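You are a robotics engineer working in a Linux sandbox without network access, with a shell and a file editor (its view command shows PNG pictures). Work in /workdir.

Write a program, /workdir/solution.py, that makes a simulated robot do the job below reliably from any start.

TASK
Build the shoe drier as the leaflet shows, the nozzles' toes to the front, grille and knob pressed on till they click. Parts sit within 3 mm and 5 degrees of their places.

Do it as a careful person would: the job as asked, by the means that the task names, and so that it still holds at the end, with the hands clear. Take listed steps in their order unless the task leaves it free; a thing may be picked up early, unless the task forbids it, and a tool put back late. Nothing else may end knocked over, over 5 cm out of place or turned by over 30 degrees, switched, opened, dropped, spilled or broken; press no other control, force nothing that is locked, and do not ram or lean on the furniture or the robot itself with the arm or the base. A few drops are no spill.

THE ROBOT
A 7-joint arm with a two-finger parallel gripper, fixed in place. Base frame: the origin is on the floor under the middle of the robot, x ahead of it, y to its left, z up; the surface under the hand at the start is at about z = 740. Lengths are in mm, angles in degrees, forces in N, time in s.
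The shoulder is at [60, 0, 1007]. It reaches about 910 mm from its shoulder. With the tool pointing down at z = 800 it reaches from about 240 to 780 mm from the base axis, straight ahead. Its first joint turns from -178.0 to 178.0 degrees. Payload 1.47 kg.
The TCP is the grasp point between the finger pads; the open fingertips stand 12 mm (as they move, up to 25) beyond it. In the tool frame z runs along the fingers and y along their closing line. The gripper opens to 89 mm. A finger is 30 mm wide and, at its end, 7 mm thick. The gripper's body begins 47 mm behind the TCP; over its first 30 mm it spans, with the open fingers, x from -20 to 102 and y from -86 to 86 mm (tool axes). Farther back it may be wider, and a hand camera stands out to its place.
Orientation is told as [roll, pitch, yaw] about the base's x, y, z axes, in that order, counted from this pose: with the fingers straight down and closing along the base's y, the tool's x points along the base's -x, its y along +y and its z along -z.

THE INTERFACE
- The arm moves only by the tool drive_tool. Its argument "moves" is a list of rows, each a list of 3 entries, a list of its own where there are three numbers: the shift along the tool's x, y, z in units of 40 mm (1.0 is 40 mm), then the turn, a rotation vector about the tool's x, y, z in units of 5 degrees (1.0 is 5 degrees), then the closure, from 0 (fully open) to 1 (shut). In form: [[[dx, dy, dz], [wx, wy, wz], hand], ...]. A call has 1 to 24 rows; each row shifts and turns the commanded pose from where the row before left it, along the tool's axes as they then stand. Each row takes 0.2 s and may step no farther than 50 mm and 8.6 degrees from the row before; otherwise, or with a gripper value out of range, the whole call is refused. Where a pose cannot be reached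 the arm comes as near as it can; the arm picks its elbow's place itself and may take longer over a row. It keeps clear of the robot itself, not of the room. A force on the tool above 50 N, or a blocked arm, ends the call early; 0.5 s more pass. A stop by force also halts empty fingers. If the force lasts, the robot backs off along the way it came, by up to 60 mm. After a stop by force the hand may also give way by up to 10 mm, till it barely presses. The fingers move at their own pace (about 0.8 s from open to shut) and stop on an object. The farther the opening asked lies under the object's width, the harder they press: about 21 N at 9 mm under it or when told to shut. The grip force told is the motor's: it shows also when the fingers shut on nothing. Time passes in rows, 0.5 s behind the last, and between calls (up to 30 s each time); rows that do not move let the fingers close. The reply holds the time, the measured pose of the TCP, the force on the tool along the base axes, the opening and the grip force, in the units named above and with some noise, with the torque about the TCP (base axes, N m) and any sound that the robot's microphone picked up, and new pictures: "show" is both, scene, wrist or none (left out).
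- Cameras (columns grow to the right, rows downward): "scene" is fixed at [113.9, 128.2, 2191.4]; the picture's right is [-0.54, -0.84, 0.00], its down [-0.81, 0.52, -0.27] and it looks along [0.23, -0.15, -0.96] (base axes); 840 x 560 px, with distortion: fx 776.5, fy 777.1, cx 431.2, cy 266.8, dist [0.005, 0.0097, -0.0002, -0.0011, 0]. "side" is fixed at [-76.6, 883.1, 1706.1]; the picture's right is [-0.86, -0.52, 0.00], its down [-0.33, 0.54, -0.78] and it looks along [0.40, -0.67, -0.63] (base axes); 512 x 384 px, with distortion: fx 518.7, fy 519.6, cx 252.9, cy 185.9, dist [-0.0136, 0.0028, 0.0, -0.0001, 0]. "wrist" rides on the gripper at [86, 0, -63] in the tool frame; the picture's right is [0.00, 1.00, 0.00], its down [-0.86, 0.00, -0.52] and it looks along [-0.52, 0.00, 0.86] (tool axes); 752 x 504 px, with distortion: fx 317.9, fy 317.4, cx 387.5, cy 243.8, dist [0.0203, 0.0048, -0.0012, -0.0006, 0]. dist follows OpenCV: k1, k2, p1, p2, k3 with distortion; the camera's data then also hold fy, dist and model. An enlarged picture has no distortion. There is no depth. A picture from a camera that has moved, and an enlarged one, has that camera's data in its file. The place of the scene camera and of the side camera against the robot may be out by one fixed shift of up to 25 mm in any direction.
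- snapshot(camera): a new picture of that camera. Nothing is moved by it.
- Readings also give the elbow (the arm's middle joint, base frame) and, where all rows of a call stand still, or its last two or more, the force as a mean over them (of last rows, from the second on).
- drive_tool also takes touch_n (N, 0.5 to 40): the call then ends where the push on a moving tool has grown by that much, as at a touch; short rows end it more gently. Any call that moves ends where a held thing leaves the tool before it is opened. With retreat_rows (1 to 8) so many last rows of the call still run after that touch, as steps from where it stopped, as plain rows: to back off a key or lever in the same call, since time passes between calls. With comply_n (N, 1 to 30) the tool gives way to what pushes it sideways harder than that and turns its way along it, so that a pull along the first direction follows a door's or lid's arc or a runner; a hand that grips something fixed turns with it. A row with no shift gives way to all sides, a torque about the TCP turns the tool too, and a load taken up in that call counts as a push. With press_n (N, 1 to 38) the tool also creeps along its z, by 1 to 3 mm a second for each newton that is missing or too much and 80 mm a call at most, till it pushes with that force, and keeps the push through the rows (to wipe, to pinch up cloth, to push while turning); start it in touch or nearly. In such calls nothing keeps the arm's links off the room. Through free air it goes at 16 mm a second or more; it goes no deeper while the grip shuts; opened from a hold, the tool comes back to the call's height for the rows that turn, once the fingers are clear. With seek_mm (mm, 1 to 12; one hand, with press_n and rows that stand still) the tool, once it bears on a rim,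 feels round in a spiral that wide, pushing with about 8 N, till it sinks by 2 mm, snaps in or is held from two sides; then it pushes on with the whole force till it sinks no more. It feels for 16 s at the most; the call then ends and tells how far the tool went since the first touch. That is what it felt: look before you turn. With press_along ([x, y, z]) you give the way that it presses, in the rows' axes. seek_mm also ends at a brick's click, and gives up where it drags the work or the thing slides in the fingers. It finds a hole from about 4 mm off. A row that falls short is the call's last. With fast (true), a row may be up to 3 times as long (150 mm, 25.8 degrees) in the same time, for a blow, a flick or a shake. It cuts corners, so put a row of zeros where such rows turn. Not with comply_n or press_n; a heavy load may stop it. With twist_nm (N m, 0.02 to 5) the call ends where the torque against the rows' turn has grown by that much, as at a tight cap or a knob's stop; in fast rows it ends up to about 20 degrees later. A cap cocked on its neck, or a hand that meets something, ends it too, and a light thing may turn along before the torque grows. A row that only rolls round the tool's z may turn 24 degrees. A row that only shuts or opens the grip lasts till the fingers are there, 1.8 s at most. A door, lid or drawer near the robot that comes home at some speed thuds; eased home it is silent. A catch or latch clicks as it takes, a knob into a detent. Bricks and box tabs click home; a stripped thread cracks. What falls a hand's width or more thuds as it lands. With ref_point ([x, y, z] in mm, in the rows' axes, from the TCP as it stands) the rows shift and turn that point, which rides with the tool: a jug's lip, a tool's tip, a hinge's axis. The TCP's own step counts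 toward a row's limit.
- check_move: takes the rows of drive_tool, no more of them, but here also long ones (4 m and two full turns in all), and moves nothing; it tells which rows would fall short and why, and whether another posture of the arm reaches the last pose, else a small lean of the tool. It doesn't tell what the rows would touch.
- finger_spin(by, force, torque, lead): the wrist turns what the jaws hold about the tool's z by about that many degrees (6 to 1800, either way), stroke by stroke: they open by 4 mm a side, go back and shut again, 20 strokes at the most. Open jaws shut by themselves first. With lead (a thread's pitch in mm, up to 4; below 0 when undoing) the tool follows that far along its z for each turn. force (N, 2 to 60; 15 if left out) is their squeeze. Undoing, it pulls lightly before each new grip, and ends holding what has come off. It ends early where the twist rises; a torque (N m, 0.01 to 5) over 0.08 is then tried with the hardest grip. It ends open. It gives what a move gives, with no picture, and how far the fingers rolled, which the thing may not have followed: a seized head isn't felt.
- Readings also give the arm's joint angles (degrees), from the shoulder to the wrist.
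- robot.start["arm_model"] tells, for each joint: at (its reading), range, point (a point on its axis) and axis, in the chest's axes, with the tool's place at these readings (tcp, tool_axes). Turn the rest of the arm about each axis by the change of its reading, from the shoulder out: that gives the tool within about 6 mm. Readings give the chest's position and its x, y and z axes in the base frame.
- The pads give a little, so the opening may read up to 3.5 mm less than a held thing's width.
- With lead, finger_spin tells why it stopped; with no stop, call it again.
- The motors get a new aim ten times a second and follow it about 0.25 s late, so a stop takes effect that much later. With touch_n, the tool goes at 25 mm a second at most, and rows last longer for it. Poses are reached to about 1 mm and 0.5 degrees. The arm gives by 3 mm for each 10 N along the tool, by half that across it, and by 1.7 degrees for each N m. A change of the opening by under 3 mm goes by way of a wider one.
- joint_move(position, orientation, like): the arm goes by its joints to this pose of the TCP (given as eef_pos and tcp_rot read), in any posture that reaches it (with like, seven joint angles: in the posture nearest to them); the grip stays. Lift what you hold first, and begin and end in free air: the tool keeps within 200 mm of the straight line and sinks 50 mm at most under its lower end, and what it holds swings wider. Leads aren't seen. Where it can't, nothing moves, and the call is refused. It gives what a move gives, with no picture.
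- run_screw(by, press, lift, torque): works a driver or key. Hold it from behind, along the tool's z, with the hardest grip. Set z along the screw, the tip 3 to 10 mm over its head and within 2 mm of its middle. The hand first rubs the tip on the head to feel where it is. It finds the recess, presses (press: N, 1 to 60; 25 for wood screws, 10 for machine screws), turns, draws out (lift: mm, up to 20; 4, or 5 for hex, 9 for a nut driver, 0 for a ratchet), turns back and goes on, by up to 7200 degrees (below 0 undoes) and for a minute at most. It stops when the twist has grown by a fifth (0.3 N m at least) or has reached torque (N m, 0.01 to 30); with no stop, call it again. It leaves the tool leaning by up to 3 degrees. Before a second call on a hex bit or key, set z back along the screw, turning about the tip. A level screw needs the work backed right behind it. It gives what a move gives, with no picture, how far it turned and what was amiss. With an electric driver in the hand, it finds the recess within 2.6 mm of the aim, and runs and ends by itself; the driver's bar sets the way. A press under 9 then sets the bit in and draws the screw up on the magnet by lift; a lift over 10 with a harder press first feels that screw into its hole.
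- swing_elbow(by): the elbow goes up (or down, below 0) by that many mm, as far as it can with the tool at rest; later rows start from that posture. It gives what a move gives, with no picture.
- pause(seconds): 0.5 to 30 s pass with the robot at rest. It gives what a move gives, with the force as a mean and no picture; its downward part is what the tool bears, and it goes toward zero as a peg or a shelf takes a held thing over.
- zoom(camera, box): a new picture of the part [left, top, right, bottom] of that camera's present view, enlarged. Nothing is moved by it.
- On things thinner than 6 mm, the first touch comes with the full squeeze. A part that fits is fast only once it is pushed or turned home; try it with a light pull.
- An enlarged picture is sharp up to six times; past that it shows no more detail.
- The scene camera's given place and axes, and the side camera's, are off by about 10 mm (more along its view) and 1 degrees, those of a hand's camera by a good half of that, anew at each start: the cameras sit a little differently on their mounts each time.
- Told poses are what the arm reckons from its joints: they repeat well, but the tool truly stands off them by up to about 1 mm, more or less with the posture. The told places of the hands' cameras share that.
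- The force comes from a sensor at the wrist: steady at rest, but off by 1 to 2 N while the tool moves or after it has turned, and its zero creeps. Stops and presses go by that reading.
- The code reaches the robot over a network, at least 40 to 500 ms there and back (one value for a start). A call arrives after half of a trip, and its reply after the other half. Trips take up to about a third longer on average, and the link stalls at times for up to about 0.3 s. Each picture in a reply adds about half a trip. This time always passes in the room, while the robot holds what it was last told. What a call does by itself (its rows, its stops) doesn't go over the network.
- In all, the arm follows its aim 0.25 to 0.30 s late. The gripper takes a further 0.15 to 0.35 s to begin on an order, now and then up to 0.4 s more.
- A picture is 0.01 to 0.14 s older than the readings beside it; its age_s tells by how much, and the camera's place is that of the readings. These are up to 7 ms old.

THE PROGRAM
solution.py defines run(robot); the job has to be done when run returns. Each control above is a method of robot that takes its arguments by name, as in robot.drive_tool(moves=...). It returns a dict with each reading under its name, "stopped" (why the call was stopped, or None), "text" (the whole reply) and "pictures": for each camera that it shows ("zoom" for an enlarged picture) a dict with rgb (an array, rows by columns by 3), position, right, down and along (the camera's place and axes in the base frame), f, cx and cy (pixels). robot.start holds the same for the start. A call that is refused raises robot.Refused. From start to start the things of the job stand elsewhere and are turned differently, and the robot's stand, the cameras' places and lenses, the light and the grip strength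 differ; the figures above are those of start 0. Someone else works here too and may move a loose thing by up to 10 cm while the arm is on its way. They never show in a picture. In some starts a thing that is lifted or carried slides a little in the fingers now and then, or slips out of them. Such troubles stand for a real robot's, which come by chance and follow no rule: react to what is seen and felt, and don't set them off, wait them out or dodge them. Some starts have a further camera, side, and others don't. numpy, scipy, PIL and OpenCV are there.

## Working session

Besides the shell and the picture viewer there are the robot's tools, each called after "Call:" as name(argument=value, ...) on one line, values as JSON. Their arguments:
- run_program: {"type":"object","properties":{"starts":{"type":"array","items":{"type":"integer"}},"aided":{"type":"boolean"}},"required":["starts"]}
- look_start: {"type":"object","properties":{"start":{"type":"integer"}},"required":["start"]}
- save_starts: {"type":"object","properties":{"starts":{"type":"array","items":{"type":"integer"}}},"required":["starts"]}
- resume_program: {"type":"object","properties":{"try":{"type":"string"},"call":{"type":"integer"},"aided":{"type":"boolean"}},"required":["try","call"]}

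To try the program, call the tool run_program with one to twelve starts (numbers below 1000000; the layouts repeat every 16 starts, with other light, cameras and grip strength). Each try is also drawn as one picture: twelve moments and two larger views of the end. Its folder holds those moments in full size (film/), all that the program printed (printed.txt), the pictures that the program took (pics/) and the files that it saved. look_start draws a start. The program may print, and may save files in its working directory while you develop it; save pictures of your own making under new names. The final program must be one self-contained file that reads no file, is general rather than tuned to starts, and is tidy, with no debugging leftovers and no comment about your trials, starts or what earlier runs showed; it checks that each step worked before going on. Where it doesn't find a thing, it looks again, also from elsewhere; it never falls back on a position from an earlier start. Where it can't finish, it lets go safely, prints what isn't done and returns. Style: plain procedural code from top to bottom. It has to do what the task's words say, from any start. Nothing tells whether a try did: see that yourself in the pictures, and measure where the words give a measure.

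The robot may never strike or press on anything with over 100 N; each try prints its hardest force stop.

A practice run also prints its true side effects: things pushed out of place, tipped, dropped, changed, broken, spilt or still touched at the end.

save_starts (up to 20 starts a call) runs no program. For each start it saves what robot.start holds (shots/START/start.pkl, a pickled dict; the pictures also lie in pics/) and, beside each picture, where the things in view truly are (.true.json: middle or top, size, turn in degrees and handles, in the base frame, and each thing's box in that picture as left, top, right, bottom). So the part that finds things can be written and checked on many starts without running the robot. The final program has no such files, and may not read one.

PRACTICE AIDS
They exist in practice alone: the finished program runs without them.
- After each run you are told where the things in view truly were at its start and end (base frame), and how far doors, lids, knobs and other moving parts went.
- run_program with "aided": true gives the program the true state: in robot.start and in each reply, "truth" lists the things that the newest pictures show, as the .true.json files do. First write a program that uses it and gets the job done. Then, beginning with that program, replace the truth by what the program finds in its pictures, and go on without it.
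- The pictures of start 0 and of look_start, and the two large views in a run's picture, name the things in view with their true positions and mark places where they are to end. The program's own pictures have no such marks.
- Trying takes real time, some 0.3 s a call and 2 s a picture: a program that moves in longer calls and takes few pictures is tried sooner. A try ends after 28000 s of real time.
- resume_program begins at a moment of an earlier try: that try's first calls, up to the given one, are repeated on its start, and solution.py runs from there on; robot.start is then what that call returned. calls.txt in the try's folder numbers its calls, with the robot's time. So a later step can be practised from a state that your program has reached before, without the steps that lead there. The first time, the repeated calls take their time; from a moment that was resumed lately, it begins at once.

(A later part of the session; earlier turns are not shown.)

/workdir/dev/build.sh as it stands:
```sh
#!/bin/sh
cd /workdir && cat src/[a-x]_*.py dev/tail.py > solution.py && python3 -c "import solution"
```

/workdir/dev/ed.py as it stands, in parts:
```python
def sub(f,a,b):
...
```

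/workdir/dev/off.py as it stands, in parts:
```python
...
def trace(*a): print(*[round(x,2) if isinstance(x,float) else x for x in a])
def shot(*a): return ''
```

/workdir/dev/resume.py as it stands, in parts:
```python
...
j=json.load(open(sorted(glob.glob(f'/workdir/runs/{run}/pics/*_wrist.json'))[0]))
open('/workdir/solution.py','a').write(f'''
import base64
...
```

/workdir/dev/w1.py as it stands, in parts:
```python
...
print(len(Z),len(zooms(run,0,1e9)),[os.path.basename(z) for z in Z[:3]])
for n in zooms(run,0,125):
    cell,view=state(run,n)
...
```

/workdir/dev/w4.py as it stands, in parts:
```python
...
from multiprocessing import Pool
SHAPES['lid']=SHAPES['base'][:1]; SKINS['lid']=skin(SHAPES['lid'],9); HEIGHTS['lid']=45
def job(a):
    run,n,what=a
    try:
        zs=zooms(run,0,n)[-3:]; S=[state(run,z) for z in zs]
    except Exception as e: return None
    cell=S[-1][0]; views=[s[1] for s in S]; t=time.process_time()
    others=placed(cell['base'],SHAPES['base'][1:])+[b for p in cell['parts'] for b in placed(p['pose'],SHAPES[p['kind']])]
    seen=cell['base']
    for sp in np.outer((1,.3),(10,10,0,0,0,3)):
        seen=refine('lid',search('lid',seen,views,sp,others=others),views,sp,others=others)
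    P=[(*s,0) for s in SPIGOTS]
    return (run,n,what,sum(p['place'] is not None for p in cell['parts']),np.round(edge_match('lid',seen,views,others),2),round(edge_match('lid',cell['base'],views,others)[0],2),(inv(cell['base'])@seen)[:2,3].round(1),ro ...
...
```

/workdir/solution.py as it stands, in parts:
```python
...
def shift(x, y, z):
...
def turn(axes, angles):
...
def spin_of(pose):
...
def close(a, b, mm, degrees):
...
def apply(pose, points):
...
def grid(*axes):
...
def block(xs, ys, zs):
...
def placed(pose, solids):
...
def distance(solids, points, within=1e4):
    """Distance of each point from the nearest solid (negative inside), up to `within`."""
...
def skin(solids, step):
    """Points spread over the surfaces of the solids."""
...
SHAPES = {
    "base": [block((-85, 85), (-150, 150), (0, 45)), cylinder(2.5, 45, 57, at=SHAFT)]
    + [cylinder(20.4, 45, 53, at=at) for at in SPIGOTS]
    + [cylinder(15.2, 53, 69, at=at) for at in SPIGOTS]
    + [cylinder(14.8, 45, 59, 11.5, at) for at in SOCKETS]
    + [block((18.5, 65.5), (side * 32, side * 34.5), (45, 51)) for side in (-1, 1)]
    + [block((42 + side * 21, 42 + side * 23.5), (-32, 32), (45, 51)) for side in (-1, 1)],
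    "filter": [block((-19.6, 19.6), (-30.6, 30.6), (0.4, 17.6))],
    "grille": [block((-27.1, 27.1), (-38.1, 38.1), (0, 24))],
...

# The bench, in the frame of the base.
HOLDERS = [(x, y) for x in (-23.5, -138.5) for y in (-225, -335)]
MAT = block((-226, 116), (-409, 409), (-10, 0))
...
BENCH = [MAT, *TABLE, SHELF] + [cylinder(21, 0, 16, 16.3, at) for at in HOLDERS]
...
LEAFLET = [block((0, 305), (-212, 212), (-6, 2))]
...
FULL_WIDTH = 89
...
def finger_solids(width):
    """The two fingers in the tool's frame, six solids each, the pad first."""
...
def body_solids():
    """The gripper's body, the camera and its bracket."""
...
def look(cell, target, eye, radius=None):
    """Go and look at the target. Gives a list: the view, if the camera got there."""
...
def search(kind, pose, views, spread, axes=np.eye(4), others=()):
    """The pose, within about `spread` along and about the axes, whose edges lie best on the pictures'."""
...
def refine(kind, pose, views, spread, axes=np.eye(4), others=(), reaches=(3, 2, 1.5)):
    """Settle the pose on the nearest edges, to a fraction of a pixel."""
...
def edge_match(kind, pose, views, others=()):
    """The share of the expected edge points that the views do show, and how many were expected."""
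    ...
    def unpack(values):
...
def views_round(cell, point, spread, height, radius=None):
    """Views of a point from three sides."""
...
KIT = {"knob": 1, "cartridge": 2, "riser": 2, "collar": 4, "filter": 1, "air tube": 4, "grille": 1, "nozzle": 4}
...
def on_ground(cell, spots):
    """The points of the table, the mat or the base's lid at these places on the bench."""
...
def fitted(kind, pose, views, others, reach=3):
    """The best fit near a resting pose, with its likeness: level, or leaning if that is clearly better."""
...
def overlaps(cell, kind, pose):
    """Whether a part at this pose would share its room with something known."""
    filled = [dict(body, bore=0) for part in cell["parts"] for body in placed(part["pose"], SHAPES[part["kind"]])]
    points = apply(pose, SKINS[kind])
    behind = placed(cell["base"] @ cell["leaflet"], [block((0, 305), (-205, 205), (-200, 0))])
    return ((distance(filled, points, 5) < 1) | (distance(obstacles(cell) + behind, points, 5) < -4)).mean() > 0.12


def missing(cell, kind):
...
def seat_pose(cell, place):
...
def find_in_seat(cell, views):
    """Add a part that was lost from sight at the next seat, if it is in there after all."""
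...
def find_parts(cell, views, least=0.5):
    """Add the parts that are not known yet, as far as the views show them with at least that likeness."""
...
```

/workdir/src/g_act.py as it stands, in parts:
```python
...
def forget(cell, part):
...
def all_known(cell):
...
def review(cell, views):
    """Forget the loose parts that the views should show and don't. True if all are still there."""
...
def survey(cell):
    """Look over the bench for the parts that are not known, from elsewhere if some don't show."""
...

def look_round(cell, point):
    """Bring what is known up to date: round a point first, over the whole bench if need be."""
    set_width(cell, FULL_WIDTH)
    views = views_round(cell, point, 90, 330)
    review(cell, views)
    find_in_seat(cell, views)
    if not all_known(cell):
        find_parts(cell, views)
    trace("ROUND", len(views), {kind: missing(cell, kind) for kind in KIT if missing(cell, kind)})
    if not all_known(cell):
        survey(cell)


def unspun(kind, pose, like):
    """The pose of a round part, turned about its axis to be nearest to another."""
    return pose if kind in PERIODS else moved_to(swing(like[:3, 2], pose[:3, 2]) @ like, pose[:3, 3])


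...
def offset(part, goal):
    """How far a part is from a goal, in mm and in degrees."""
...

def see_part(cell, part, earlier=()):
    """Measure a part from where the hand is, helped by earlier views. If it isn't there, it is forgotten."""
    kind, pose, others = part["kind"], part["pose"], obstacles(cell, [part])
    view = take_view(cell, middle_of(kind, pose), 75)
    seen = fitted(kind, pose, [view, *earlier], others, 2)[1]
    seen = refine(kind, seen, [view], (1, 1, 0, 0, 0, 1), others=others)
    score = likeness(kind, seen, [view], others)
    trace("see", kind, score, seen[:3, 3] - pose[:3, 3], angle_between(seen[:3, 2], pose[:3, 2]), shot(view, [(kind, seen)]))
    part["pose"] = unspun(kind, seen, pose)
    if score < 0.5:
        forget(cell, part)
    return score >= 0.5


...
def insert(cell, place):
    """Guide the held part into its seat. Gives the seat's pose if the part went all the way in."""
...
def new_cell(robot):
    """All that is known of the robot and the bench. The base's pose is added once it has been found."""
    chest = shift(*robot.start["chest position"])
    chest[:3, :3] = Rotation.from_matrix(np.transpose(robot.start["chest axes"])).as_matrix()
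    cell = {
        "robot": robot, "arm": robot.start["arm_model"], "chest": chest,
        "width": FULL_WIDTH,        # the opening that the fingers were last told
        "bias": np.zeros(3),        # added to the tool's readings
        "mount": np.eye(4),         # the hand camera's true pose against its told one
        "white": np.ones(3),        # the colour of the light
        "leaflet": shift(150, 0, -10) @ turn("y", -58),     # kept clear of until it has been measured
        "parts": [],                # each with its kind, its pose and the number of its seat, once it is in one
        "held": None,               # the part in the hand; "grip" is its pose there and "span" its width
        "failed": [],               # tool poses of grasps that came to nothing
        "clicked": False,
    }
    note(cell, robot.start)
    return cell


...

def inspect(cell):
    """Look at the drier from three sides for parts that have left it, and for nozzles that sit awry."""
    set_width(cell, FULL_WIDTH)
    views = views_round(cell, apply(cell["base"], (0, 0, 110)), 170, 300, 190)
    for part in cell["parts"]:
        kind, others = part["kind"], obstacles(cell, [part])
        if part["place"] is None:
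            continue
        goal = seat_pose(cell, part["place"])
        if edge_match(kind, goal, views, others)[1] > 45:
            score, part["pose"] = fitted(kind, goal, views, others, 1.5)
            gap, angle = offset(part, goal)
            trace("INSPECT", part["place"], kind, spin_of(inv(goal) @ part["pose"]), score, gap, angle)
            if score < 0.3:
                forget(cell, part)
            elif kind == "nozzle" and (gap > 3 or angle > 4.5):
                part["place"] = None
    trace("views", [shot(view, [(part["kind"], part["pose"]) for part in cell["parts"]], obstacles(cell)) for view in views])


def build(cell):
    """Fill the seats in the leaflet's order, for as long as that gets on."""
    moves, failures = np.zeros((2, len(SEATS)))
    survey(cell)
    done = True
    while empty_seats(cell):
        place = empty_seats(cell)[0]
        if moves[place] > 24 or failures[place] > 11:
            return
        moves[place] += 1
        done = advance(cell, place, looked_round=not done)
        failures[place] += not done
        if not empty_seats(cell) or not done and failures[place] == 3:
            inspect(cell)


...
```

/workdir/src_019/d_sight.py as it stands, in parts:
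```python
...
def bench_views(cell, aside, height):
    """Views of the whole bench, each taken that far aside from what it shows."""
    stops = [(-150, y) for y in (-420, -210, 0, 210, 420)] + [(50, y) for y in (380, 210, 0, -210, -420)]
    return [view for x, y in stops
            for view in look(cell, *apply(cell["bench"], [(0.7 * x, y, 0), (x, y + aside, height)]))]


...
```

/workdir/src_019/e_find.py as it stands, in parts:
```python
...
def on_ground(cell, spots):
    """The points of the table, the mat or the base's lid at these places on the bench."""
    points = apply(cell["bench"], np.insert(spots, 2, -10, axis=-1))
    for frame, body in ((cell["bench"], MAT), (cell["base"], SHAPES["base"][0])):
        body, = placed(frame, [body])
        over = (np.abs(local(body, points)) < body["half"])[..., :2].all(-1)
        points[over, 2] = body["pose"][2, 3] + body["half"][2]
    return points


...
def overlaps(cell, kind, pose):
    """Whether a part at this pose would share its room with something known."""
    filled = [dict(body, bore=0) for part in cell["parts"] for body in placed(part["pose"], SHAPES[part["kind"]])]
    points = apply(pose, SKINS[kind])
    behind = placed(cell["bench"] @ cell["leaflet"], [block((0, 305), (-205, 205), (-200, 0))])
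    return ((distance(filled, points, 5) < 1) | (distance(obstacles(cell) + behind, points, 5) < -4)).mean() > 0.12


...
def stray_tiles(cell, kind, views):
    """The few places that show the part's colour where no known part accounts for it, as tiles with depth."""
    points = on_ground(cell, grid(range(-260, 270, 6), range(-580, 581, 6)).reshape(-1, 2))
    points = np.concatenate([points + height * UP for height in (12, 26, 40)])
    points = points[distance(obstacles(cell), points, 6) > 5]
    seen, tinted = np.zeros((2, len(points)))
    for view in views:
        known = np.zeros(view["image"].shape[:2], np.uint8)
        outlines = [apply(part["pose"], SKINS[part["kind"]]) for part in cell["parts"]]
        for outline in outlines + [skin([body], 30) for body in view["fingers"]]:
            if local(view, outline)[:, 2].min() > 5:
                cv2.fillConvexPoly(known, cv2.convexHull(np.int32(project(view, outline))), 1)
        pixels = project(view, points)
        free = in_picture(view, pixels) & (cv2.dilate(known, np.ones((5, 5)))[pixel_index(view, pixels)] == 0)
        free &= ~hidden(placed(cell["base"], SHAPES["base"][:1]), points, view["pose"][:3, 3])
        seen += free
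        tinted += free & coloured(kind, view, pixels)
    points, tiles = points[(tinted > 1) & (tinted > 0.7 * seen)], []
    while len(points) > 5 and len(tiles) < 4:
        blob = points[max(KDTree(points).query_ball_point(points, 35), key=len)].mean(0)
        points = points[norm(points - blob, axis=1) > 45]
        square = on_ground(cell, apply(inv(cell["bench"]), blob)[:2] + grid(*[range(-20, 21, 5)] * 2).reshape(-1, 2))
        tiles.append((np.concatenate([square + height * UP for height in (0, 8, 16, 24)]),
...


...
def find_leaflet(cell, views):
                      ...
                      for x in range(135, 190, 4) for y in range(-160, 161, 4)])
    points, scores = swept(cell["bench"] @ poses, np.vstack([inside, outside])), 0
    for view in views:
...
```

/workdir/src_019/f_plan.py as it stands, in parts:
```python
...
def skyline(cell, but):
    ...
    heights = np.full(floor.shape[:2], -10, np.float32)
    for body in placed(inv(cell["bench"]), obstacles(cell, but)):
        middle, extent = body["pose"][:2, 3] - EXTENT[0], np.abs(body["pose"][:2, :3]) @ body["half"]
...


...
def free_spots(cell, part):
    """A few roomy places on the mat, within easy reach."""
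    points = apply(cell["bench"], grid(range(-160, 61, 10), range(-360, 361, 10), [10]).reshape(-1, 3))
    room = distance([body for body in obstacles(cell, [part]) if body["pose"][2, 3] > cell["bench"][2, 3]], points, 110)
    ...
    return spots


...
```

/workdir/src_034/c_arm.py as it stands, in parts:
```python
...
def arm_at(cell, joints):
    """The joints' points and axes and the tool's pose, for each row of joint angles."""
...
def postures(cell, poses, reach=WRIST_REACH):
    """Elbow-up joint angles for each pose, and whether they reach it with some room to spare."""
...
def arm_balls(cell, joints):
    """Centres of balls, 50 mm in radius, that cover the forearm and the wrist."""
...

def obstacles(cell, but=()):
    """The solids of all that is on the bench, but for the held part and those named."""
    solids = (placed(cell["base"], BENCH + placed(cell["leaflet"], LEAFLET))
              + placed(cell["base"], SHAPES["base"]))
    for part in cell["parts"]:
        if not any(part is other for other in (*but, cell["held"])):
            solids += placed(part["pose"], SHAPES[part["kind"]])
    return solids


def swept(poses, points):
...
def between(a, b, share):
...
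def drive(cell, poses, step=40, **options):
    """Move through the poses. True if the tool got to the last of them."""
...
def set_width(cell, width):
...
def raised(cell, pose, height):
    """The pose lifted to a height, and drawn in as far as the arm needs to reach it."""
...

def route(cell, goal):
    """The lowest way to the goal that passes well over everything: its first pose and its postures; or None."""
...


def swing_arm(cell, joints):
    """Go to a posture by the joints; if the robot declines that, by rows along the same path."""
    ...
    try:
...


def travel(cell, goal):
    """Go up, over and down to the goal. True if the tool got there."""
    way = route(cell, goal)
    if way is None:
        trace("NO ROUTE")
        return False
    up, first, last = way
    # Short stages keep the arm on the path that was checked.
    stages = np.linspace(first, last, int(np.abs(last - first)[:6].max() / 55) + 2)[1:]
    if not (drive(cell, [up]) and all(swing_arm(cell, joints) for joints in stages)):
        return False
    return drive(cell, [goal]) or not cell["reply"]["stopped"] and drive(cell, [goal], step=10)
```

```bash
cd /workdir/dev && sed -i "s/^SHAPES\['lid'\]=SHAPES\['base'\]\[:1\];/SHAPES['lid']=[block((-84.5,84.5),(-149.5,149.5),(5,40))];/; s/    seen=cell\['base'\]$/    seen=cell['base']@shift(*np.random.default_rng(n).normal(size=2)*7,0)@turn('z',np.random.default_rng(n+1).normal()*2.5)/" w4.py && python w4.py; cat ed.py; grep -n '"base"\]' ../src/*.py | cut -c1-170
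```

```text
020_start63 107 insp 19 [  0.77 384.  ] 0.76 [ 0.1 -0.2] -0.02 0.3 0.5
021_start25 386 insp 0 [ 0.33 21.  ] 0.33 [-0.1 -0.2] -0.01 0.2 0.3
022_start25 249 round 3 [  0.88 263.  ] 0.92 [ 0.2 -0.4] 0.01 0.5 0.3
022_start25 282 round 3 [  0.8 332. ] 0.79 [ 0.2 -0.1] 0.01 0.3 0.3
022_start25 976 insp 19 [  0.74 325.  ] 0.74 [0.4 0.5] 0.03 0.7 0.5
023_start53 572 insp 19 [  0.76 431.  ] 0.77 [-0.5 -0.2] -0.08 0.7 0.5
023_start57 319 round 8 [  0.87 399.  ] 0.85 [ 0.4 -0.7] 0.01 0.8 0.4
023_start57 601 insp 19 [  0.74 427.  ] 0.75 [ 0.1 -0. ] 0.01 0.1 0.5
023_start60 608 insp 19 [  0.76 406.  ] 0.76 [0. 0.] 0.04 0.1 0.5
023_start61 99 round 0 [  0.79 297.  ] 0.39 [-1.7 -1.8] 0.05 2.6 0.3
023_start61 603 insp 19 [  0.7 426. ] 0.69 [0.5 0.5] 0.1 0.9 0.5
023_start65 574 insp 19 [  0.79 452.  ] 0.77 [ 0.1 -0.3] 0.07 0.4 0.5
023_start67 539 round 17 [  0.77 271.  ] 0.67 [0.5 1.2] -0.04 1.4 0.4
023_start67 629 insp 19 [  0.77 380.  ] 0.73 [ 0.2 -0.3] 0.02 0.4 0.5
023_start68 577 insp 19 [  0.75 428.  ] 0.71 [-0.   0.2] -0.02 0.3 0.5
023_start75 584 insp 19 [  0.79 360.  ] 0.79 [-0.  -0.3] -0.16 0.5 0.5
023_start78 304 round 8 [ 0.64 42.  ] 0.49 [ 9.1 -0.4] 0.09 9.3 0.3
023_start78 588 insp 19 [  0.76 424.  ] 0.74 [0.2 0.1] -0.03 0.3 0.5
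023_start79 567 insp 19 [  0.75 427.  ] 0.73 [0.3 0. ] 0.04 0.4 0.5
023_start80 578 insp 19 [  0.75 430.  ] 0.76 [-0.1 -0.3] -0.1 0.4 0.5
023_start82 330 round 7 [ 0.79 33.  ] 0.36 [ 6.4 -1. ] 1.81 10.2 0.3
023_start82 387 round 8 [  0.84 356.  ] 0.74 [1.  0.3] -0.07 1.2 0.4
023_start82 701 insp 19 [  0.77 460.  ] 0.74 [ 0.6 -0.5] -0.0 0.8 0.5
036_start7010 626 insp 19 [  0.83 425.  ] 0.79 [ 0.3 -0.3] 0.07 0.5 0.5
036_start7026 326 round 7 [ 0.78 40.  ] 0.38 [-1.8  2. ] -1.14 4.9 0.3
036_start7026 667 insp 19 [  0.67 428.  ] 0.65 [0.4 0. ] -0.02 0.4 0.5
036_start7051 590 insp 19 [  0.72 381.  ] 0.7 [ 0.5 -0.2] -0.12 0.8 0.5
038_start7051 15 round 3 [  0.78 402.  ] 0.81 [-0.2 -0.2] -0.07 0.4 0.3
038_start7051 56 round 3 [  0.75 304.  ] 0.32 [4.3 0.1] -1.56 7.4 0.3
038_start7051 156 round 4 [  0.88 291.  ] 0.39 [3.6 0.3] -1.52 6.7 0.3
038_start7051 221 round 4 [  0.84 321.  ] 0.42 [3.1 0.5] -1.48 6.2 0.3
038_start7051 318 round 5 [  0.85 319.  ] 0.41 [3.3 0.6] -1.49 6.4 0.3
038_start7051 380 round 5 [  0.71 296.  ] 0.29 [3.2 0.8] -1.3 6.0 0.3
038_start7051 581 round 11 [  0.71 307.  ] 0.41 [3.6 0.4] -1.37 6.4 0.4
038_start7051 853 round 17 [  0.78 265.  ] 0.39 [3.5 0.5] -1.46 6.5 0.5
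038_start7051 914 round 17 [  0.79 277.  ] 0.36 [3.6 0.4] -1.47 6.7 0.5
038_start7051 975 round 17 [  0.79 287.  ] 0.34 [3.6 0.7] -1.47 6.7 0.5
038_start7051 1113 round 17 [  0.76 279.  ] 0.38 [3.5 0.5] -1.47 6.5 0.5
038_start7051 1174 round 17 [  0.77 287.  ] 0.36 [3.5 0.6] -1.48 6.6 0.5
038_start7051 1295 round 17 [  0.79 269.  ] 0.4 [3.5 0.6] -1.47 6.6 0.5
038_start7051 1356 round 17 [  0.79 265.  ] 0.38 [3.4 0.4] -1.44 6.4 0.5
038_start7051 1477 round 17 [  0.77 290.  ] 0.37 [3.4 0.6] -1.42 6.4 0.5
038_start7051 1538 round 17 [  0.78 265.  ] 0.38 [3.5 0.5] -1.46 6.5 0.5
038_start7051 1659 round 17 [  0.78 286.  ] 0.38 [3.6 0.7] -1.45 6.7 0.5
038_start7051 1781 round 17 [  0.78 289.  ] 0.36 [3.6 0.7] -1.46 6.6 0.5
038_start7051 1843 round 17 [  0.75 286.  ] 0.38 [3.5 0.8] -1.49 6.6 0.5
038_start7051 1719 insp 19 [  0.77 310.  ] 0.31 [3.4 0.3] -1.57 6.6 0.5
def sub(f,a,b):
    f='/workdir/src/'+f+'.py'; s=open(f).read(); assert s.count(a)==1,(f,a,s.count(a)); open(f,'w').write(s.replace(a,b))
../src/c_arm.py:65:    solids = (placed(cell["base"], BENCH + placed(cell["leaflet"], LEAFLET))
../src/c_arm.py:66:              + placed(cell["base"], SHAPES["base"]))
../src/c_arm.py:146:            ends.append(raised(cell, pose, cell["base"][2, 3] + level + hang))
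../src/d_sight.py:94:    easy = 430 * unit(target * (1, 1, 0)) + (0, 0, max(eye[2], cell["base"][2, 3] + 380))
../src/d_sight.py:292:            cell["base"] = shift(*base[:3, 3]) @ turn("z", heading(base[:3, 0]))
../src/d_sight.py:299:    target, sightings = apply(cell["base"], (0, 0, 60)), []
../src/d_sight.py:307:            seen = spot_base(view, cell["base"][2, 3])
../src/d_sight.py:312:    marks = np.concatenate(MARKS["base"])[::6, 0]
../src/d_sight.py:315:        return shift(*values[:3]) @ spin(values[3:6]), cell["base"] @ shift(*values[6:9]) @ turn("z", values[9])
../src/d_sight.py:325:    cell["mount"], cell["base"] = unpack(result.x)
../src/d_sight.py:338:            for view in look(cell, *apply(cell["base"], [(0.7 * x, y, 0), (x, y + aside, height)]))]
../src/e_find.py:70:    points = apply(cell["base"], np.insert(spots, 2, -10, axis=-1))
../src/e_find.py:71:    for frame, body in ((cell["base"], MAT), (cell["base"], SHAPES["base"][0])):
../src/e_find.py:94:        seen = best_views(views, points.mean(0), placed(cell["base"], SHAPES["base"][:1]), 3)
../src/e_find.py:141:    behind = placed(cell["base"] @ cell["leaflet"], [block((0, 305), (-205, 205), (-200, 0))])
../src/e_find.py:154:    return cell["base"] @ SEATS[place]["pose"]
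../src/e_find.py:184:        free &= ~hidden(placed(cell["base"], SHAPES["base"][:1]), points, view["pose"][:3, 3])
../src/e_find.py:191:        square = on_ground(cell, apply(inv(cell["base"]), blob)[:2] + grid(*[range(-20, 21, 5)] * 2).reshape(-1, 2))
../src/e_find.py:229:    points, scores = swept(cell["base"] @ poses, np.vstack([inside, outside])), 0
../src/f_plan.py:87:    for body in placed(inv(cell["base"]), obstacles(cell, but)):
../src/f_plan.py:99:    points = apply(inv(cell["base"]), points)
../src/f_plan.py:143:    points = apply(cell["base"], grid(range(-160, 61, 10), range(-360, 361, 10), [10]).reshape(-1, 3))
../src/f_plan.py:144:    things = [body for body in obstacles(cell, [part]) if body["pose"][2, 3] > cell["base"][2, 3]]
../src/g_act.py:210:        kind, pose, spread, weight = "base", cell["base"], (1.5, 1.5, 0.7, 0.15, 0.15, 0.4), 1
../src/g_act.py:394:        look_round(cell, np.append(cell["tool"][:2, 3], cell["base"][2, 3]))
../src/g_act.py:401:    views = views_round(cell, apply(cell["base"], (0, 0, 110)), 170, 300, 190)
../src/g_act.py:445:    drive(cell, [raised(cell, cell["tool"], cell["base"][2, 3] + 330)[0]])
```

```bash
cd /workdir/dev && sed "s/038_start7051/023_start61/; s/zooms(run,0,125)/zooms(run,28,135)/" w1.py > w1b.py && python w1b.py; awk '$1>60 && $1<130' ../runs/023_start61/log.txt | grep -v " fit " | cut -c1-200
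```

```text
145 145 ['002_zoom.png', '007_zoom.png', '012_zoom.png']
31 [ 1. 22.] [ 0.3 20. ] [-0.2 -1.8  0.3] [-0.    0.    2.42]
35 [  0.94 104.  ] [  0.64 104.  ] [ 2.3 -0.8  0.3] [ 0.   -0.    0.08]
39 [  1. 212.] [  0.88 212.  ] [ 0.1 -1.1 -0. ] [ 0.   -0.   -0.02]
43 [  1. 109.] [  0.55 106.  ] [-2.6 -1.  -0.1] [ 0.    0.   -0.19]
47 [0. 0.] [0. 0.] [0. 0. 0.] [0. 0. 0.]
51 [  0.99 106.  ] [  0.34 106.  ] [-3.2  1.5 -0.1] [ 0. -0. -0.]
55 [  1. 212.] [  0.75 212.  ] [-1.7  0.3 -0.4] [ 0.   -0.    0.04]
59 [  1. 212.] [  1. 212.] [ 0.1  0.2 -0.1] [ 0.   -0.    0.07]
63 [  0.98 170.  ] [  0.67 168.  ] [1.9 0.4 0.3] [ 0.  -0.   0.1]
67 [ 1. 36.] [ 0.36 36.  ] [1.8 0.2 0.2] [-0.    0.    1.09]
72 [0. 0.] [0. 0.] [0. 0. 0.] [0. 0. 0.]
76 [ 1. 43.] [ 0.51 43.  ] [-2.2 -1.9  0.1] [-0.    0.   -0.08]
80 [0. 0.] [0. 0.] [0. 0. 0.] [0. 0. 0.]
91 [ 0.98 43.  ] [ 0.57 44.  ] [-1.4 -1.9 -0.1] [-0.    0.   -0.12]
95 [  0.98 207.  ] [  0.66 212.  ] [-1.9 -1.6 -0.1] [ 0.    0.   -0.13]
99 [ 1. 98.] [ 0.33 96.  ] [-1.6 -1.7 -0.4] [-0.    0.    0.03]
103 [0. 0.] [0. 0.] [0. 0. 0.] [0. 0. 0.]
107 [  1. 176.] [  0.59 176.  ] [-1.3 -1.2 -0.5] [ 0.   -0.    0.02]
111 [1. 7.] [0.56 9.  ] [-1.2 -0.2  0.1] [-0.   -0.    0.17]
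117 [ 1. 64.] [ 0.66 68.  ] [-1.1 -0.8 -0.1] [ 0.   -0.    0.03]
121 [ 1. 87.] [ 0.82 87.  ] [ 0.9  1.1 -0.2] [ 0.  -0.  -0.3]
122 [  1. 116.] [  0.68 115.  ] [ 0.6  0.9 -0.4] [ 0.   -0.   -0.06]
127 [ 1. 81.] [ 0.59 80.  ] [ 0.8  0.7 -0.2] [ 0.   -0.   -0.17]
132 [0. 0.] [0. 0.] [0. 0. 0.] [0. 0. 0.]
[[  1.     0.01   0.   553.05]
 [ -0.01   1.     0.    49.82]
 [  0.     0.     1.   750.19]
 [  0.     0.     0.     1.  ]]
 67   90.7 stray cartridge [ 314.09 -204.31  768.19] 0 3
 67   90.7 SURVEY 10 {}
 67   90.7 PLAN 0 filter [356.54 238.52 750.19] 0.66 0.00 39.00 0
 72  128.8 end filter 0.97 0.88 1.00 0.65 s001.jpg
 72  128.8 marks filter 1.00 same
 80  141.7 see filter 1.00 [ 1.9  -1.08 -0.  ] 0.00 s002.jpg
 84  149.5 closed 26.80 39.00 [-0.22  0.88 -0.45] [-0.1   0.2   0.03] [-0.30 0.10 0.00] 0.20
 86  153.0 FAILED
 99  171.0 GONE filter [358.44 237.44 750.19] 0.00 s003.jpg
 99  171.0 ROUND 3 {}
 99  171.0 PLAN 0 filter [427.44 220.89 750.19] 3.21 12.00 39.00 0
103  178.9 end filter 0.97 0.84 1.00 0.99 s004.jpg
103  178.9 marks filter 1.00 same
111  189.2 see filter 0.96 [ 0.66  1.22 -0.  ] 0.00 s005.jpg
115  197.2 closed 40.00 39.00 [0.31 0.19 0.48] [-0.19  0.    0.06] [0.10 0.20 0.00] 28.30
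117  199.3 grip filter [0.90 0.89 0.86] [-0.04  0.74  0.07] [-0.    0.16  0.41] s006.jpg
121  204.9 grip filter [0.90 0.88 0.86] [-0.21  0.02  0.21] [-0.16 -0.06 -0.17] s007.jpg
122  204.9 seat base 1.00 116 [ 0.61  0.85 -0.23] [ 0.02 -0.17 -0.05] s008.jpg
124  211.8 lowered [0.62 0.8  0.13] [-0.50 -0.10 0.70] True
127  215.1 see filter 0.94 [ 0.41 -0.24  0.  ] 0.00 s009.jpg
127  215.1 LEFT 0 0.48 0.12
127  215.1 PLAN 1 grille [389.16 130.54 750.19] 3.37 0.00 54.00 0
```

```bash
cd /workdir/dev && python - <<'E'
from ed import sub
sub('b_model','''    "filter": [block((-19.6''','''    # The base's edges are rounded, so its outline is that of a slightly smaller block.
    "outline": [block((-84.5, 84.5), (-149.5, 149.5), (5, 40))],
    "filter": [block((-19.6''')
sub('b_model','# The bench, in the frame of the base.','# The bench\'s frame is that of the base as it stands at first.')
sub('c_arm','''def obstacles(cell, but=()):
    """The solids of all that is on the bench, but for the held part and those named."""
    solids = (placed(cell["base"], BENCH + placed(cell["leaflet"], LEAFLET))
              + placed(cell["base"], SHAPES["base"]))
    for part in cell["parts"]:
        if not any(part is other for other in (*but, cell["held"])):
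            solids += placed(part["pose"], SHAPES[part["kind"]])
    return solids
''','''def part_solids(cell, but=()):
    """The solids of the known parts, but for the held one and those named."""
    return [body for part in cell["parts"] if not any(part is other for other in (*but, cell["held"]))
            for body in placed(part["pose"], SHAPES[part["kind"]])]


def obstacles(cell, but=()):
    """The solids of the bench, the leaflet, the base and the parts."""
    return (placed(cell["bench"], BENCH + placed(cell["leaflet"], LEAFLET))
            + placed(cell["base"], SHAPES["base"]) + part_solids(cell, but))
''')
s=open('/workdir/src/c_arm.py').read()
a=s.index('def route('); b=s.index('def swing_arm('); c=s.index('def travel(')
s=s[:a]+'''def passes_over(cell, outline, first, last):
    """Whether the hand's outline and the arm stay well clear of everything between two postures."""
    joints, solids = np.linspace(first, last, 25), obstacles(cell)
    return (distance(solids, swept(arm_at(cell, joints)[2], outline), 30).min() > 18
            and distance(solids, arm_balls(cell, joints), 80).min() > 60)


def rise_for(cell, goal):
    """Lift the hand till its way to a pose over the goal is clear. Gives the posture there, or None."""
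    outline = skin(finger_solids(cell["width"]) + body_solids(), 14)
    if cell["held"]:
        outline = np.vstack([outline, apply(cell["grip"], skin(SHAPES[cell["held"]["kind"]], 10))])
    solids, start = obstacles(cell), cell["tool"]
    room = distance(solids, swept([start, goal], outline), 30).min(1)
    for level in range(105, 420, 25):
        ends = []
        for pose in (start, goal):
            hang = pose[2, 3] - apply(pose, outline)[:, 2].min()
            ends.append(raised(cell, pose, cell["base"][2, 3] + level + hang))
        (up, first), (over, last) = ends
        legs = [[between(a, b, share) for share in np.linspace(0, 1, 9)]
                for a, b in ((start, up), (goal, over))]
        if (all(distance(solids, swept(leg, outline), 30).min() > min(gap - 2, 6) for leg, gap in zip(legs, room))
                and passes_over(cell, outline, first, last)):
            if not drive(cell, [up]):
                return None
            # The arm picks its own elbow on the way up, and the way over depends on that.
            if passes_over(cell, outline, cell["reply"]["joint angles"], last):
                return last
            trace("HIGHER", level, np.round(cell["reply"]["joint angles"] - first))
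    trace("NO ROUTE")
    return None


'''+s[b:c]+'''def travel(cell, goal):
    """Go up, over and down to the goal. True if the tool got there."""
    last = rise_for(cell, goal)
    if last is None:
        return False
    # Short stages keep the arm on the path that was checked.
    first = cell["reply"]["joint angles"]
    stages = np.linspace(first, last, int(np.abs(last - first)[:6].max() / 55) + 2)[1:]
    if not all(swing_arm(cell, joints) for joints in stages):
        return False
    return drive(cell, [goal]) or not cell["reply"]["stopped"] and drive(cell, [goal], step=10)
'''
open('/workdir/src/c_arm.py','w').write(s)
sub('d_sight','''            cell["base"] = shift(*base[:3, 3])''','''            cell["bench"] = cell["base"] = shift(*base[:3, 3])''')
sub('d_sight','''    cell["mount"], cell["base"] = unpack(result.x)
''','''    cell["mount"], cell["base"] = unpack(result.x)
    cell["bench"] = cell["base"]
''')
sub('d_sight','''look(cell, *apply(cell["base"], [(0.7''','''look(cell, *apply(cell["bench"], [(0.7''')
sub('e_find','''    points = apply(cell["base"], np.insert(spots, 2, -10, axis=-1))
    for frame, body in ((cell["base"], MAT),''','''    points = apply(cell["bench"], np.insert(spots, 2, -10, axis=-1))
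    for frame, body in ((cell["bench"], MAT),''')
sub('e_find','''behind = placed(cell["base"] @''','''behind = placed(cell["bench"] @''')
sub('e_find','''for part in cell["parts"] for body in placed(part["pose"], SHAPES[part["kind"]])]
    points = apply(pose''','''for body in part_solids(cell)]
    points = apply(pose''')
sub('e_find','apply(inv(cell["base"]), blob)','apply(inv(cell["bench"]), blob)')
sub('e_find','swept(cell["base"] @ poses','swept(cell["bench"] @ poses')
sub('f_plan','placed(inv(cell["base"]), obstacles','placed(inv(cell["bench"]), obstacles')
sub('f_plan','apply(inv(cell["base"]), points)','apply(inv(cell["bench"]), points)')
sub('f_plan','apply(cell["base"], grid(range(-160','apply(cell["bench"], grid(range(-160')
sub('g_act','''        kind, pose, spread, weight = "base", cell["base"], (1.5, 1.5, 0.7, 0.15, 0.15, 0.4), 1
        others = held + [body for part in cell["parts"] if part is not cell["held"]
                         for body in placed(part["pose"], SHAPES[part["kind"]])]
''','''        kind, pose, others = "base", cell["base"], part_solids(cell) + held
        spread, weight = (1.5, 1.5, 0.7, 0.15, 0.15, 0.4), 1
''')
s=open('/workdir/src/g_act.py').read()
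a=s.index('def inspect('); b=s.index('def build(')
s=s[:a]+s[b:]
a=s.index('def look_round('); b=s.index('def unspun(')
s=s[:a]+s[b:]
a=s.index('def see_part(')
s=s[:a]+'''def moved_base(cell, views, mm):
    """The base's new pose, if its outline shows that it has been shifted by that much or turned; else None."""
    seen, others = cell["base"], part_solids(cell)
    for spread in np.outer((1, 0.3), (10, 10, 0, 0, 0, 3)):
        seen = search("outline", seen, views, spread, others=others)
        seen = refine("outline", seen, views, spread, others=others)
    share, count = edge_match("outline", seen, views, others)
    trace("BASE", share, count, (seen - cell["base"])[:2, 3], spin_of(seen @ inv(cell["base"]))[2])
    return seen if share > 0.55 and count > 150 and not close(seen, cell["base"], mm, 0.5) else None


def inspect(cell):
    """Look at the drier from three sides: for where it stands, for parts that have left it, for nozzles awry."""
    set_width(cell, FULL_WIDTH)
    views = views_round(cell, apply(cell["base"], (0, 0, 110)), 170, 300, 190)
    seated, base = [part for part in cell["parts"] if part["place"] is not None], moved_base(cell, views, 1.5)
    if base is not None:
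        cell["base"] = base
        for part in seated:
            part["pose"] = seat_pose(cell, part["place"])
    for part in seated:
        kind, goal, others = part["kind"], seat_pose(cell, part["place"]), obstacles(cell, [part])
        if edge_match(kind, goal, views, others)[1] > 45:
            score, part["pose"] = fitted(kind, goal, views, others, 1.5)
            gap, angle = offset(part, goal)
            trace("INSPECT", part["place"], kind, spin_of(inv(goal) @ part["pose"]), score, gap, angle)
            if score < 0.3:
                forget(cell, part)
            elif kind == "nozzle" and (gap > 3 or angle > 4.5):
                part["place"] = None
    trace("views", [shot(view, [(part["kind"], part["pose"]) for part in cell["parts"]], obstacles(cell)) for view in views])


def look_round(cell, point):
    """Bring what is known up to date: round a point first, over the whole bench if need be."""
    set_width(cell, FULL_WIDTH)
    views = views_round(cell, point, 90, 330)
    review(cell, views)
    if moved_base(cell, views, 2) is not None:
        inspect(cell)
    find_in_seat(cell, views)
    if not all_known(cell):
        find_parts(cell, views)
    trace("ROUND", len(views), {kind: missing(cell, kind) for kind in KIT if missing(cell, kind)})
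    if not all_known(cell):
        survey(cell)


'''+s[a:]
open('/workdir/src/g_act.py','w').write(s)
sub('g_act','''"""All that is known of the robot and the bench. The base's pose is added once it has been found."""''','''"""All that is known of the robot and the job. The poses of bench and base are added once they are found."""''')
E
sh final.sh; python lint.py; cp final_034.py ../solution.py; grep -n "^def\|^[A-Z]" lint.py | head; cat sum.sh; cat v1.py
```

```text
1763 solution.py
solution.py: 1044: 117:         square = on_ground(cell, apply(inv(cell["bench"]), blob)[:2] + grid(*[range(-20, 21, 5)] * 2).reshape(-1, 2))
unused top: ['run']
no doc: ['circle', 'line']
#!/bin/sh
for d in /workdir/runs/$1*; do echo "== $(basename $d): $(head -c 300 $d/printed.txt | tr '\n' ' ')"; grep -E "FAILED|GONE|NO |STOPPED|ROUND|SURVEY.*'|sought|pressed|pop|thud|crack|END" $d/log.txt | cut -c1-${2:-130} | head -${3:-24}; done
# offline check of a run of the clean file: end poses of grille and knob, and the look-rounds in its calls
from off import *
import off
off.trace=lambda *a:None
crops=[]; ev=[]
for d in sorted(glob.glob(f'/workdir/runs/{sys.argv[1]}_*')):
    Z=sorted(glob.glob(d+'/pics/*_zoom.png'),key=lambda f:int(os.path.basename(f).split('_')[0]))
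    cell={'white':np.ones(3),'mount':np.eye(4),'tool':shift(400,0,1000),'parts':[],'held':None,'leaflet':shift(150,0,-10)@turn('y',-58)}
    it=iter(Z); off.take_view=lambda c,*a:as_view(c,load(next(it)),89); off.travel=off.swing_arm=lambda *a:True
    off.postures=lambda *a:[[0]]; off.raised=lambda *a:[0]
    assert find_base(cell) and calibrate(cell)
    cell['parts']=[{'kind':s['kind'],'pose':seat_pose(cell,i),'place':i} for i,s in enumerate(SEATS)]
    views=[as_view(cell,load(f),89) for f in Z[-3:]]; out=[]
    for i in (1,4):
        p=cell['parts'][i]; g=p['pose']; s,p['pose']=fitted(p['kind'],g,views,obstacles(cell,[p]),1.5)
        p['pose']=refine(p['kind'],p['pose'],views,(2,2,3,3,3,3),others=obstacles(cell,[p]))
        out.append(f"{p['kind']} {s:.2f} {offset(p,g)[0]:.1f}mm {offset(p,g)[1]:.1f}deg dz {(p['pose']-g)[2,3]:.1f}")
    v=views[0]; c=project(v,apply(cell['base'],(0,0,60))).astype(int); im=cv2.copyMakeBorder(cv2.imread(Z[-3]),125,125,125,125,0)[c[1]:c[1]+250,c[0]:c[0]+250].copy()
    cv2.putText(im,d.split('start')[1],(4,18),0,.6,(0,255,255),2); crops.append(im)
    calls=[l.split() for l in open(d+'/calls.txt') if l.split()[0].isdigit()]; zi=[i for i,c in enumerate(calls) if c[-1]=='zoom']
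    F=[json.load(open(f[:-4]+'.json'))['f'] for f in Z]; full=[f<min(F)*1.02 for f in F]; assert len(zi)==len(Z)
    runs_=[]; i=17
    while i<len(Z):
        j=i
        while j<len(Z) and full[j]: j+=1
        if j-i>=3:
            runs_.append((calls[zi[i]][0],j-i,''.join(c[-1][0] for c in calls[zi[i-2]:zi[i]+1]))); ev.append((d,Z[i-2:i+3]))
        i=j+1
    print(os.path.basename(d),' | '.join(out),runs_)
cv2.imwrite('o1.png',np.vstack([np.hstack(crops[i:i+6]) for i in range(0,len(crops),6)]))
rows=[]
for d,fs in ev:
    im=np.hstack([cv2.resize(cv2.imread(f),(300,201),interpolation=cv2.INTER_AREA) for f in fs]); cv2.putText(im,d.split('start')[1]+' '+os.path.basename(fs[0])[:3],(4,18),0,.6,(0,255,255),2); rows.append(im)
if rows: cv2.imwrite('o2.png',np.vstack(rows))
```

```bash
cd /workdir/dev && python - <<'E'
from ed import sub
sub('e_find','''        square = on_ground(cell, apply(inv(cell["bench"]), blob)[:2] + grid(*[range(-20, 21, 5)] * 2).reshape(-1, 2))
''','''        spots = apply(inv(cell["bench"]), blob)[:2] + grid(*[range(-20, 21, 5)] * 2).reshape(-1, 2)
        square = on_ground(cell, spots)
''')
E
tail -12 ../runs/038_start7051/solution.py | cut -c1-900 | grep -v b64decode
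```

```text
import base64
def run(robot):
    spy = _Spy(robot); spy.start = {"pictures": {"wrist": {"rgb": np.zeros((504, 752, 3)), "f": 317.9, "cx": 387.5, "cy": 243.8}}}
    cell["parts"] = [p for p in cell["parts"] if p["kind"] != "cartridge" or p["place"] is not None]; cell["width"] = 89
    global survey
    _survey = survey
    def survey(cell):
        global survey
        survey = _survey
    stand(cell); build(cell); print(empty_seats(cell))
```

```bash
cd /workdir && python dev/resume.py 036_start7051 173 'cell["parts"] = [p for p in cell["parts"] if p["kind"] != "cartridge" or p["place"] is not None]; cell["width"] = 89; cell["bench"] = cell["base"]' && python - <<'E'
s=open('/workdir/solution.py').read()
s=s.replace("        if moves[place] > 24 or","        if place > 6 or moves[place] > 24 or")
open('/workdir/solution.py','w').write(s)
E
```

```text
(no output)
```

Call:
resume_program(try="035_start7051", call=305)

```text
start 7051: the program ran to its end; ended at 725 s after 158 calls; force stops 0; side effects: none; picture: runs/039_start7051/film.png
truly, at the start (base frame, mm): drip collar middle [448.0, 487.0, 748.0], turned -22.0 degrees; air tube middle [438.0, 344.0, 792.0], turned -174.0 degrees; nozzle middle [400.0, -175.0, 784.0], turned -90.0 degrees; drip collar middle [353.0, 384.0, 758.0], turned -54.0 degrees; air tube middle [359.0, 530.0, 757.0], turned 176.0 degrees; nozzle middle [400.0, -285.0, 784.0], turned -90.0 degrees; drip collar middle [351.0, 241.0, 758.0], turned -102.0 degrees; air tube middle [554.0, 339.0, 792.0], turned -180.0 degrees; riser tube middle [399.0, -100.0, 782.0], turned -159.0 degrees; nozzle middle [498.0, -180.0, 783.0], turned 129.0 degrees; drip collar middle [623.0, 390.0, 758.0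], turned -158.0 degrees; air tube middle [545.0, 522.0, 758.0], turned 177.0 degrees; riser tube middle [660.0, -334.0, 782.0], turned 145.0 degrees; nozzle middle [515.0, -285.0, 784.0], turned -90.0 degrees; charcoal cartridge middle [315.0, -18.0, 762.0], turned -49.0 degrees; charcoal cartridge middle [711.0, -201.0, 762.0], turned 86.0 degrees
truly, at the end (base frame, mm): drip collar middle [448.0, 487.0, 748.0], turned -22.0 degrees; air tube middle [438.0, 344.0, 792.0], turned -174.0 degrees; nozzle middle [400.0, -175.0, 784.0], turned -90.0 degrees; drip collar middle [598.0, -60.0, 803.0], turned -69.0 degrees; air tube middle [359.0, 530.0, 757.0], turned 176.0 degrees; nozzle middle [400.0, -285.0, 784.0], turned -90.0 degrees; drip collar middle [351.0, 241.0, 758.0], turned -102.0 degrees; air tube middle [554.0, 339.0, 792.0], turned -180.0 degrees; riser tube middle [399.0, -100.0, 782.0], turned -159.0 degrees; nozzle middle [498.0, -180.0, 783.0], turned 129.0 degrees; drip collar middle [598.0, 160.0, 803.0], turned -144.0 degrees; air tube middle [545.0, 522.0, 758.0], turned 177.0 degrees; riser tube middle [660.0, -334.0, 782.0], turned 145.0 degrees; nozzle middle [515.0, -285.0, 784.0], turned -90.0 degrees; charcoal cartridge middle [516.0, 96.0, 817.0], turned -33.0 degrees; charcoal cartridge middle [516.0, 4.0, 817.0], turned 36.0 degrees
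[7, 8, 9, 10, 11, 12, 13, 14, 15, 16, 17, 18]
```

```bash
cd /workdir && cp dev/final_034.py solution.py; cut -c1-200 runs/039_start7051/log.txt | head -50
```

```text
  1  471.9 NO PLAN 3
 15  488.2 BASE 0.92 403 [-0.39 -0.03] 0.04
 15  488.2 in seat cartridge 0.00
 15  488.2 fit cartridge lying 0.72 False [478.76 263.52 760.81] [0. 1. 0.]
 15  488.2 ROUND 3 {}
 15  488.2 PLAN 3 cartridge [459.44 253.32 760.81] 16.76 125.00 21.00 1
 20  504.1 end cartridge 1.00 1.00 1.00 45.46 s001.jpg
 20  504.1 marks cartridge 1.00 same
 33  521.4 see cartridge 0.74 [1.53 1.95 2.48] 0.81 s002.jpg
 37  528.5 closed 20.20 21.00 [ 0.2  -0.06  0.31] [-0.19  0.47  0.22] [0.00 0.10 0.40] 26.40
 39  530.5 grip cartridge [0.86 0.82 0.81] [ 0.45 -0.65 -0.4 ] [-1.12 -0.14  0.57] s003.jpg
 44  539.3 grip cartridge [0.84 0.84 0.81] [-0.35  0.1   0.13] [-0.16  0.27  0.02] s004.jpg
 46  543.9 lowered [-0.12  0.21  3.26] [-0.50 -0.50 0.70] True
 49  547.1 see cartridge 0.90 [-0.16  0.47  5.69] 0.49 s005.jpg
 49  547.1 PLAN 3 cartridge [ 620.71 -198.14  766.51] 5.93 55.00 21.00 0
 54  555.3 end cartridge 0.95 0.94 1.00 45.96 s006.jpg
 54  555.3 marks cartridge 1.00 same
 62  565.6 see cartridge 0.99 [-0.68 -0.03 -5.41] 0.48 s007.jpg
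 66  573.3 closed 22.00 21.00 [0.94 0.66 1.03] [-0.1  -0.06 -0.04] [0.30 0.20 0.10] 27.90
 68  575.5 grip cartridge [0.99 0.97 0.93] [-0.    0.12 -0.73] [-0.13  0.06 -1.4 ] s008.jpg
 74  584.2 grip cartridge [0.99 0.97 0.94] [ 0.13 -0.13 -0.11] [0.02 0.01 0.16] s009.jpg
 75  584.2 seat base 0.99 180 [ 0.24  0.92 -0.21] [-0.07  0.02 -0.01] s010.jpg
 77  591.3 lowered [-0.4   0.26  0.71] [0.00 0.30 0.70] True
 80  595.0 see cartridge 0.97 [ 0.12  0.07 -0.  ] 0.03 s011.jpg
 80  595.0 LEFT 3 0.13 0.03
 80  595.0 PLAN 4 knob [383.87  30.69 750.66] 1.29 0.00 30.00 0
 85  603.2 end knob 0.77 1.00 1.00 0.89 s012.jpg
 85  603.2 marks knob 0.00 same
 93  613.9 see knob 0.97 [ 0.77  1.32 -0.  ] 0.00 s013.jpg
 97  621.1 closed 29.50 30.00 [-0.92 -0.45 -0.1 ] [-0.3 -0.2  0.1] [0.00 -0.10 0.30] 27.70
 99  623.3 grip knob [0.93 0.86 0.85] [ 0.12 -0.5   0.33] [-1.01 -0.83 -1.21] s014.jpg
103  629.2 grip knob [0.88 0.86 0.84] [-0.01  0.03 -0.11] [ 0.12 -0.51  0.4 ] s015.jpg
104  629.2 seat base 0.98 53 [-0.6   1.11  0.24] [0.05 0.15 0.1 ] s016.jpg
106  635.9 SOUND [heard: snap]
106  635.9 lowered [-0.28  1.18  0.28] [-0.30 0.30 0.70] True
109  639.1 see knob 0.96 [-0.44  0.73  0.  ] 0.00 s017.jpg
109  639.1 LEFT 4 0.85 0.00
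109  639.1 PLAN 5 collar [622.53 391.25 750.66] 1.40 0.00 54.00 0
117  654.3 see collar 0.98 [-0.14 -0.15  0.  ] 0.00 s018.jpg
121  661.7 closed 53.30 54.00 [ 0.34 -0.18 -0.01] [-0.1 -0.2  0.4] [0.30 -0.20 0.30] 28.10
123  663.9 grip collar [0.97 0.93 0.90] [-0.14 -0.63  0.23] [-0.11 -0.28  0.52] s019.jpg
127  669.0 grip collar [0.95 0.93 0.90] [-0.13  0.02  0.16] [ 0.12 -0.14  0.22] s020.jpg
128  669.0 seat base 0.95 37 [ 0.3   0.33 -0.23] [-0.15  0.08  0.06] s021.jpg
130  677.6 lowered [ 1.01  0.51 -0.37] [-0.80 -0.10 3.50] False
133  681.7 see collar 1.00 [ 1.33  0.54 -0.  ] 0.00 s022.jpg
133  681.7 LEFT 5 1.43 0.00
133  681.7 PLAN 6 collar [352.68 384.07 750.66] 1.45 0.00 54.00 0
141  694.3 see collar 0.98 [-0.08  1.06 -0.  ] 0.00 s023.jpg
145  701.8 closed 53.60 54.00 [-0.19 -0.7   0.39] [ 0.1 -0.2 -0. ] [-0.10 -0.30 0.30] 28.00
147  703.8 grip collar [0.97 0.96 0.93] [-0.14 -0.63  0.41] [-0.19 -0.32  0.8 ] s024.jpg
```

```bash
cd /workdir && sh dev/build.sh && cat >> solution.py <<'E'
_advance = advance; _done = set()
def advance(cell, place, looked_round):
    if place in (1, 4, 7, 11, 14, 17) and place not in _done:
        _done.add(place); r = np.random.default_rng(int(cell["base"][0, 3] * 1000))
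        a = r.uniform(0, 6.28); ch = shift(4 * np.cos(a), 4 * np.sin(a), 0) @ turn("z", r.uniform(-1.5, 1.5))
        cell["base"] = cell["bench"] @ ch; trace("NO really, belief shifted", ch[:2, 3], spin_of(ch)[2])
        for p in cell["parts"]:
            if p["place"] is not None: p["pose"] = seat_pose(cell, p["place"])
    return _advance(cell, place, looked_round)
E
```

```text
(no output)
```

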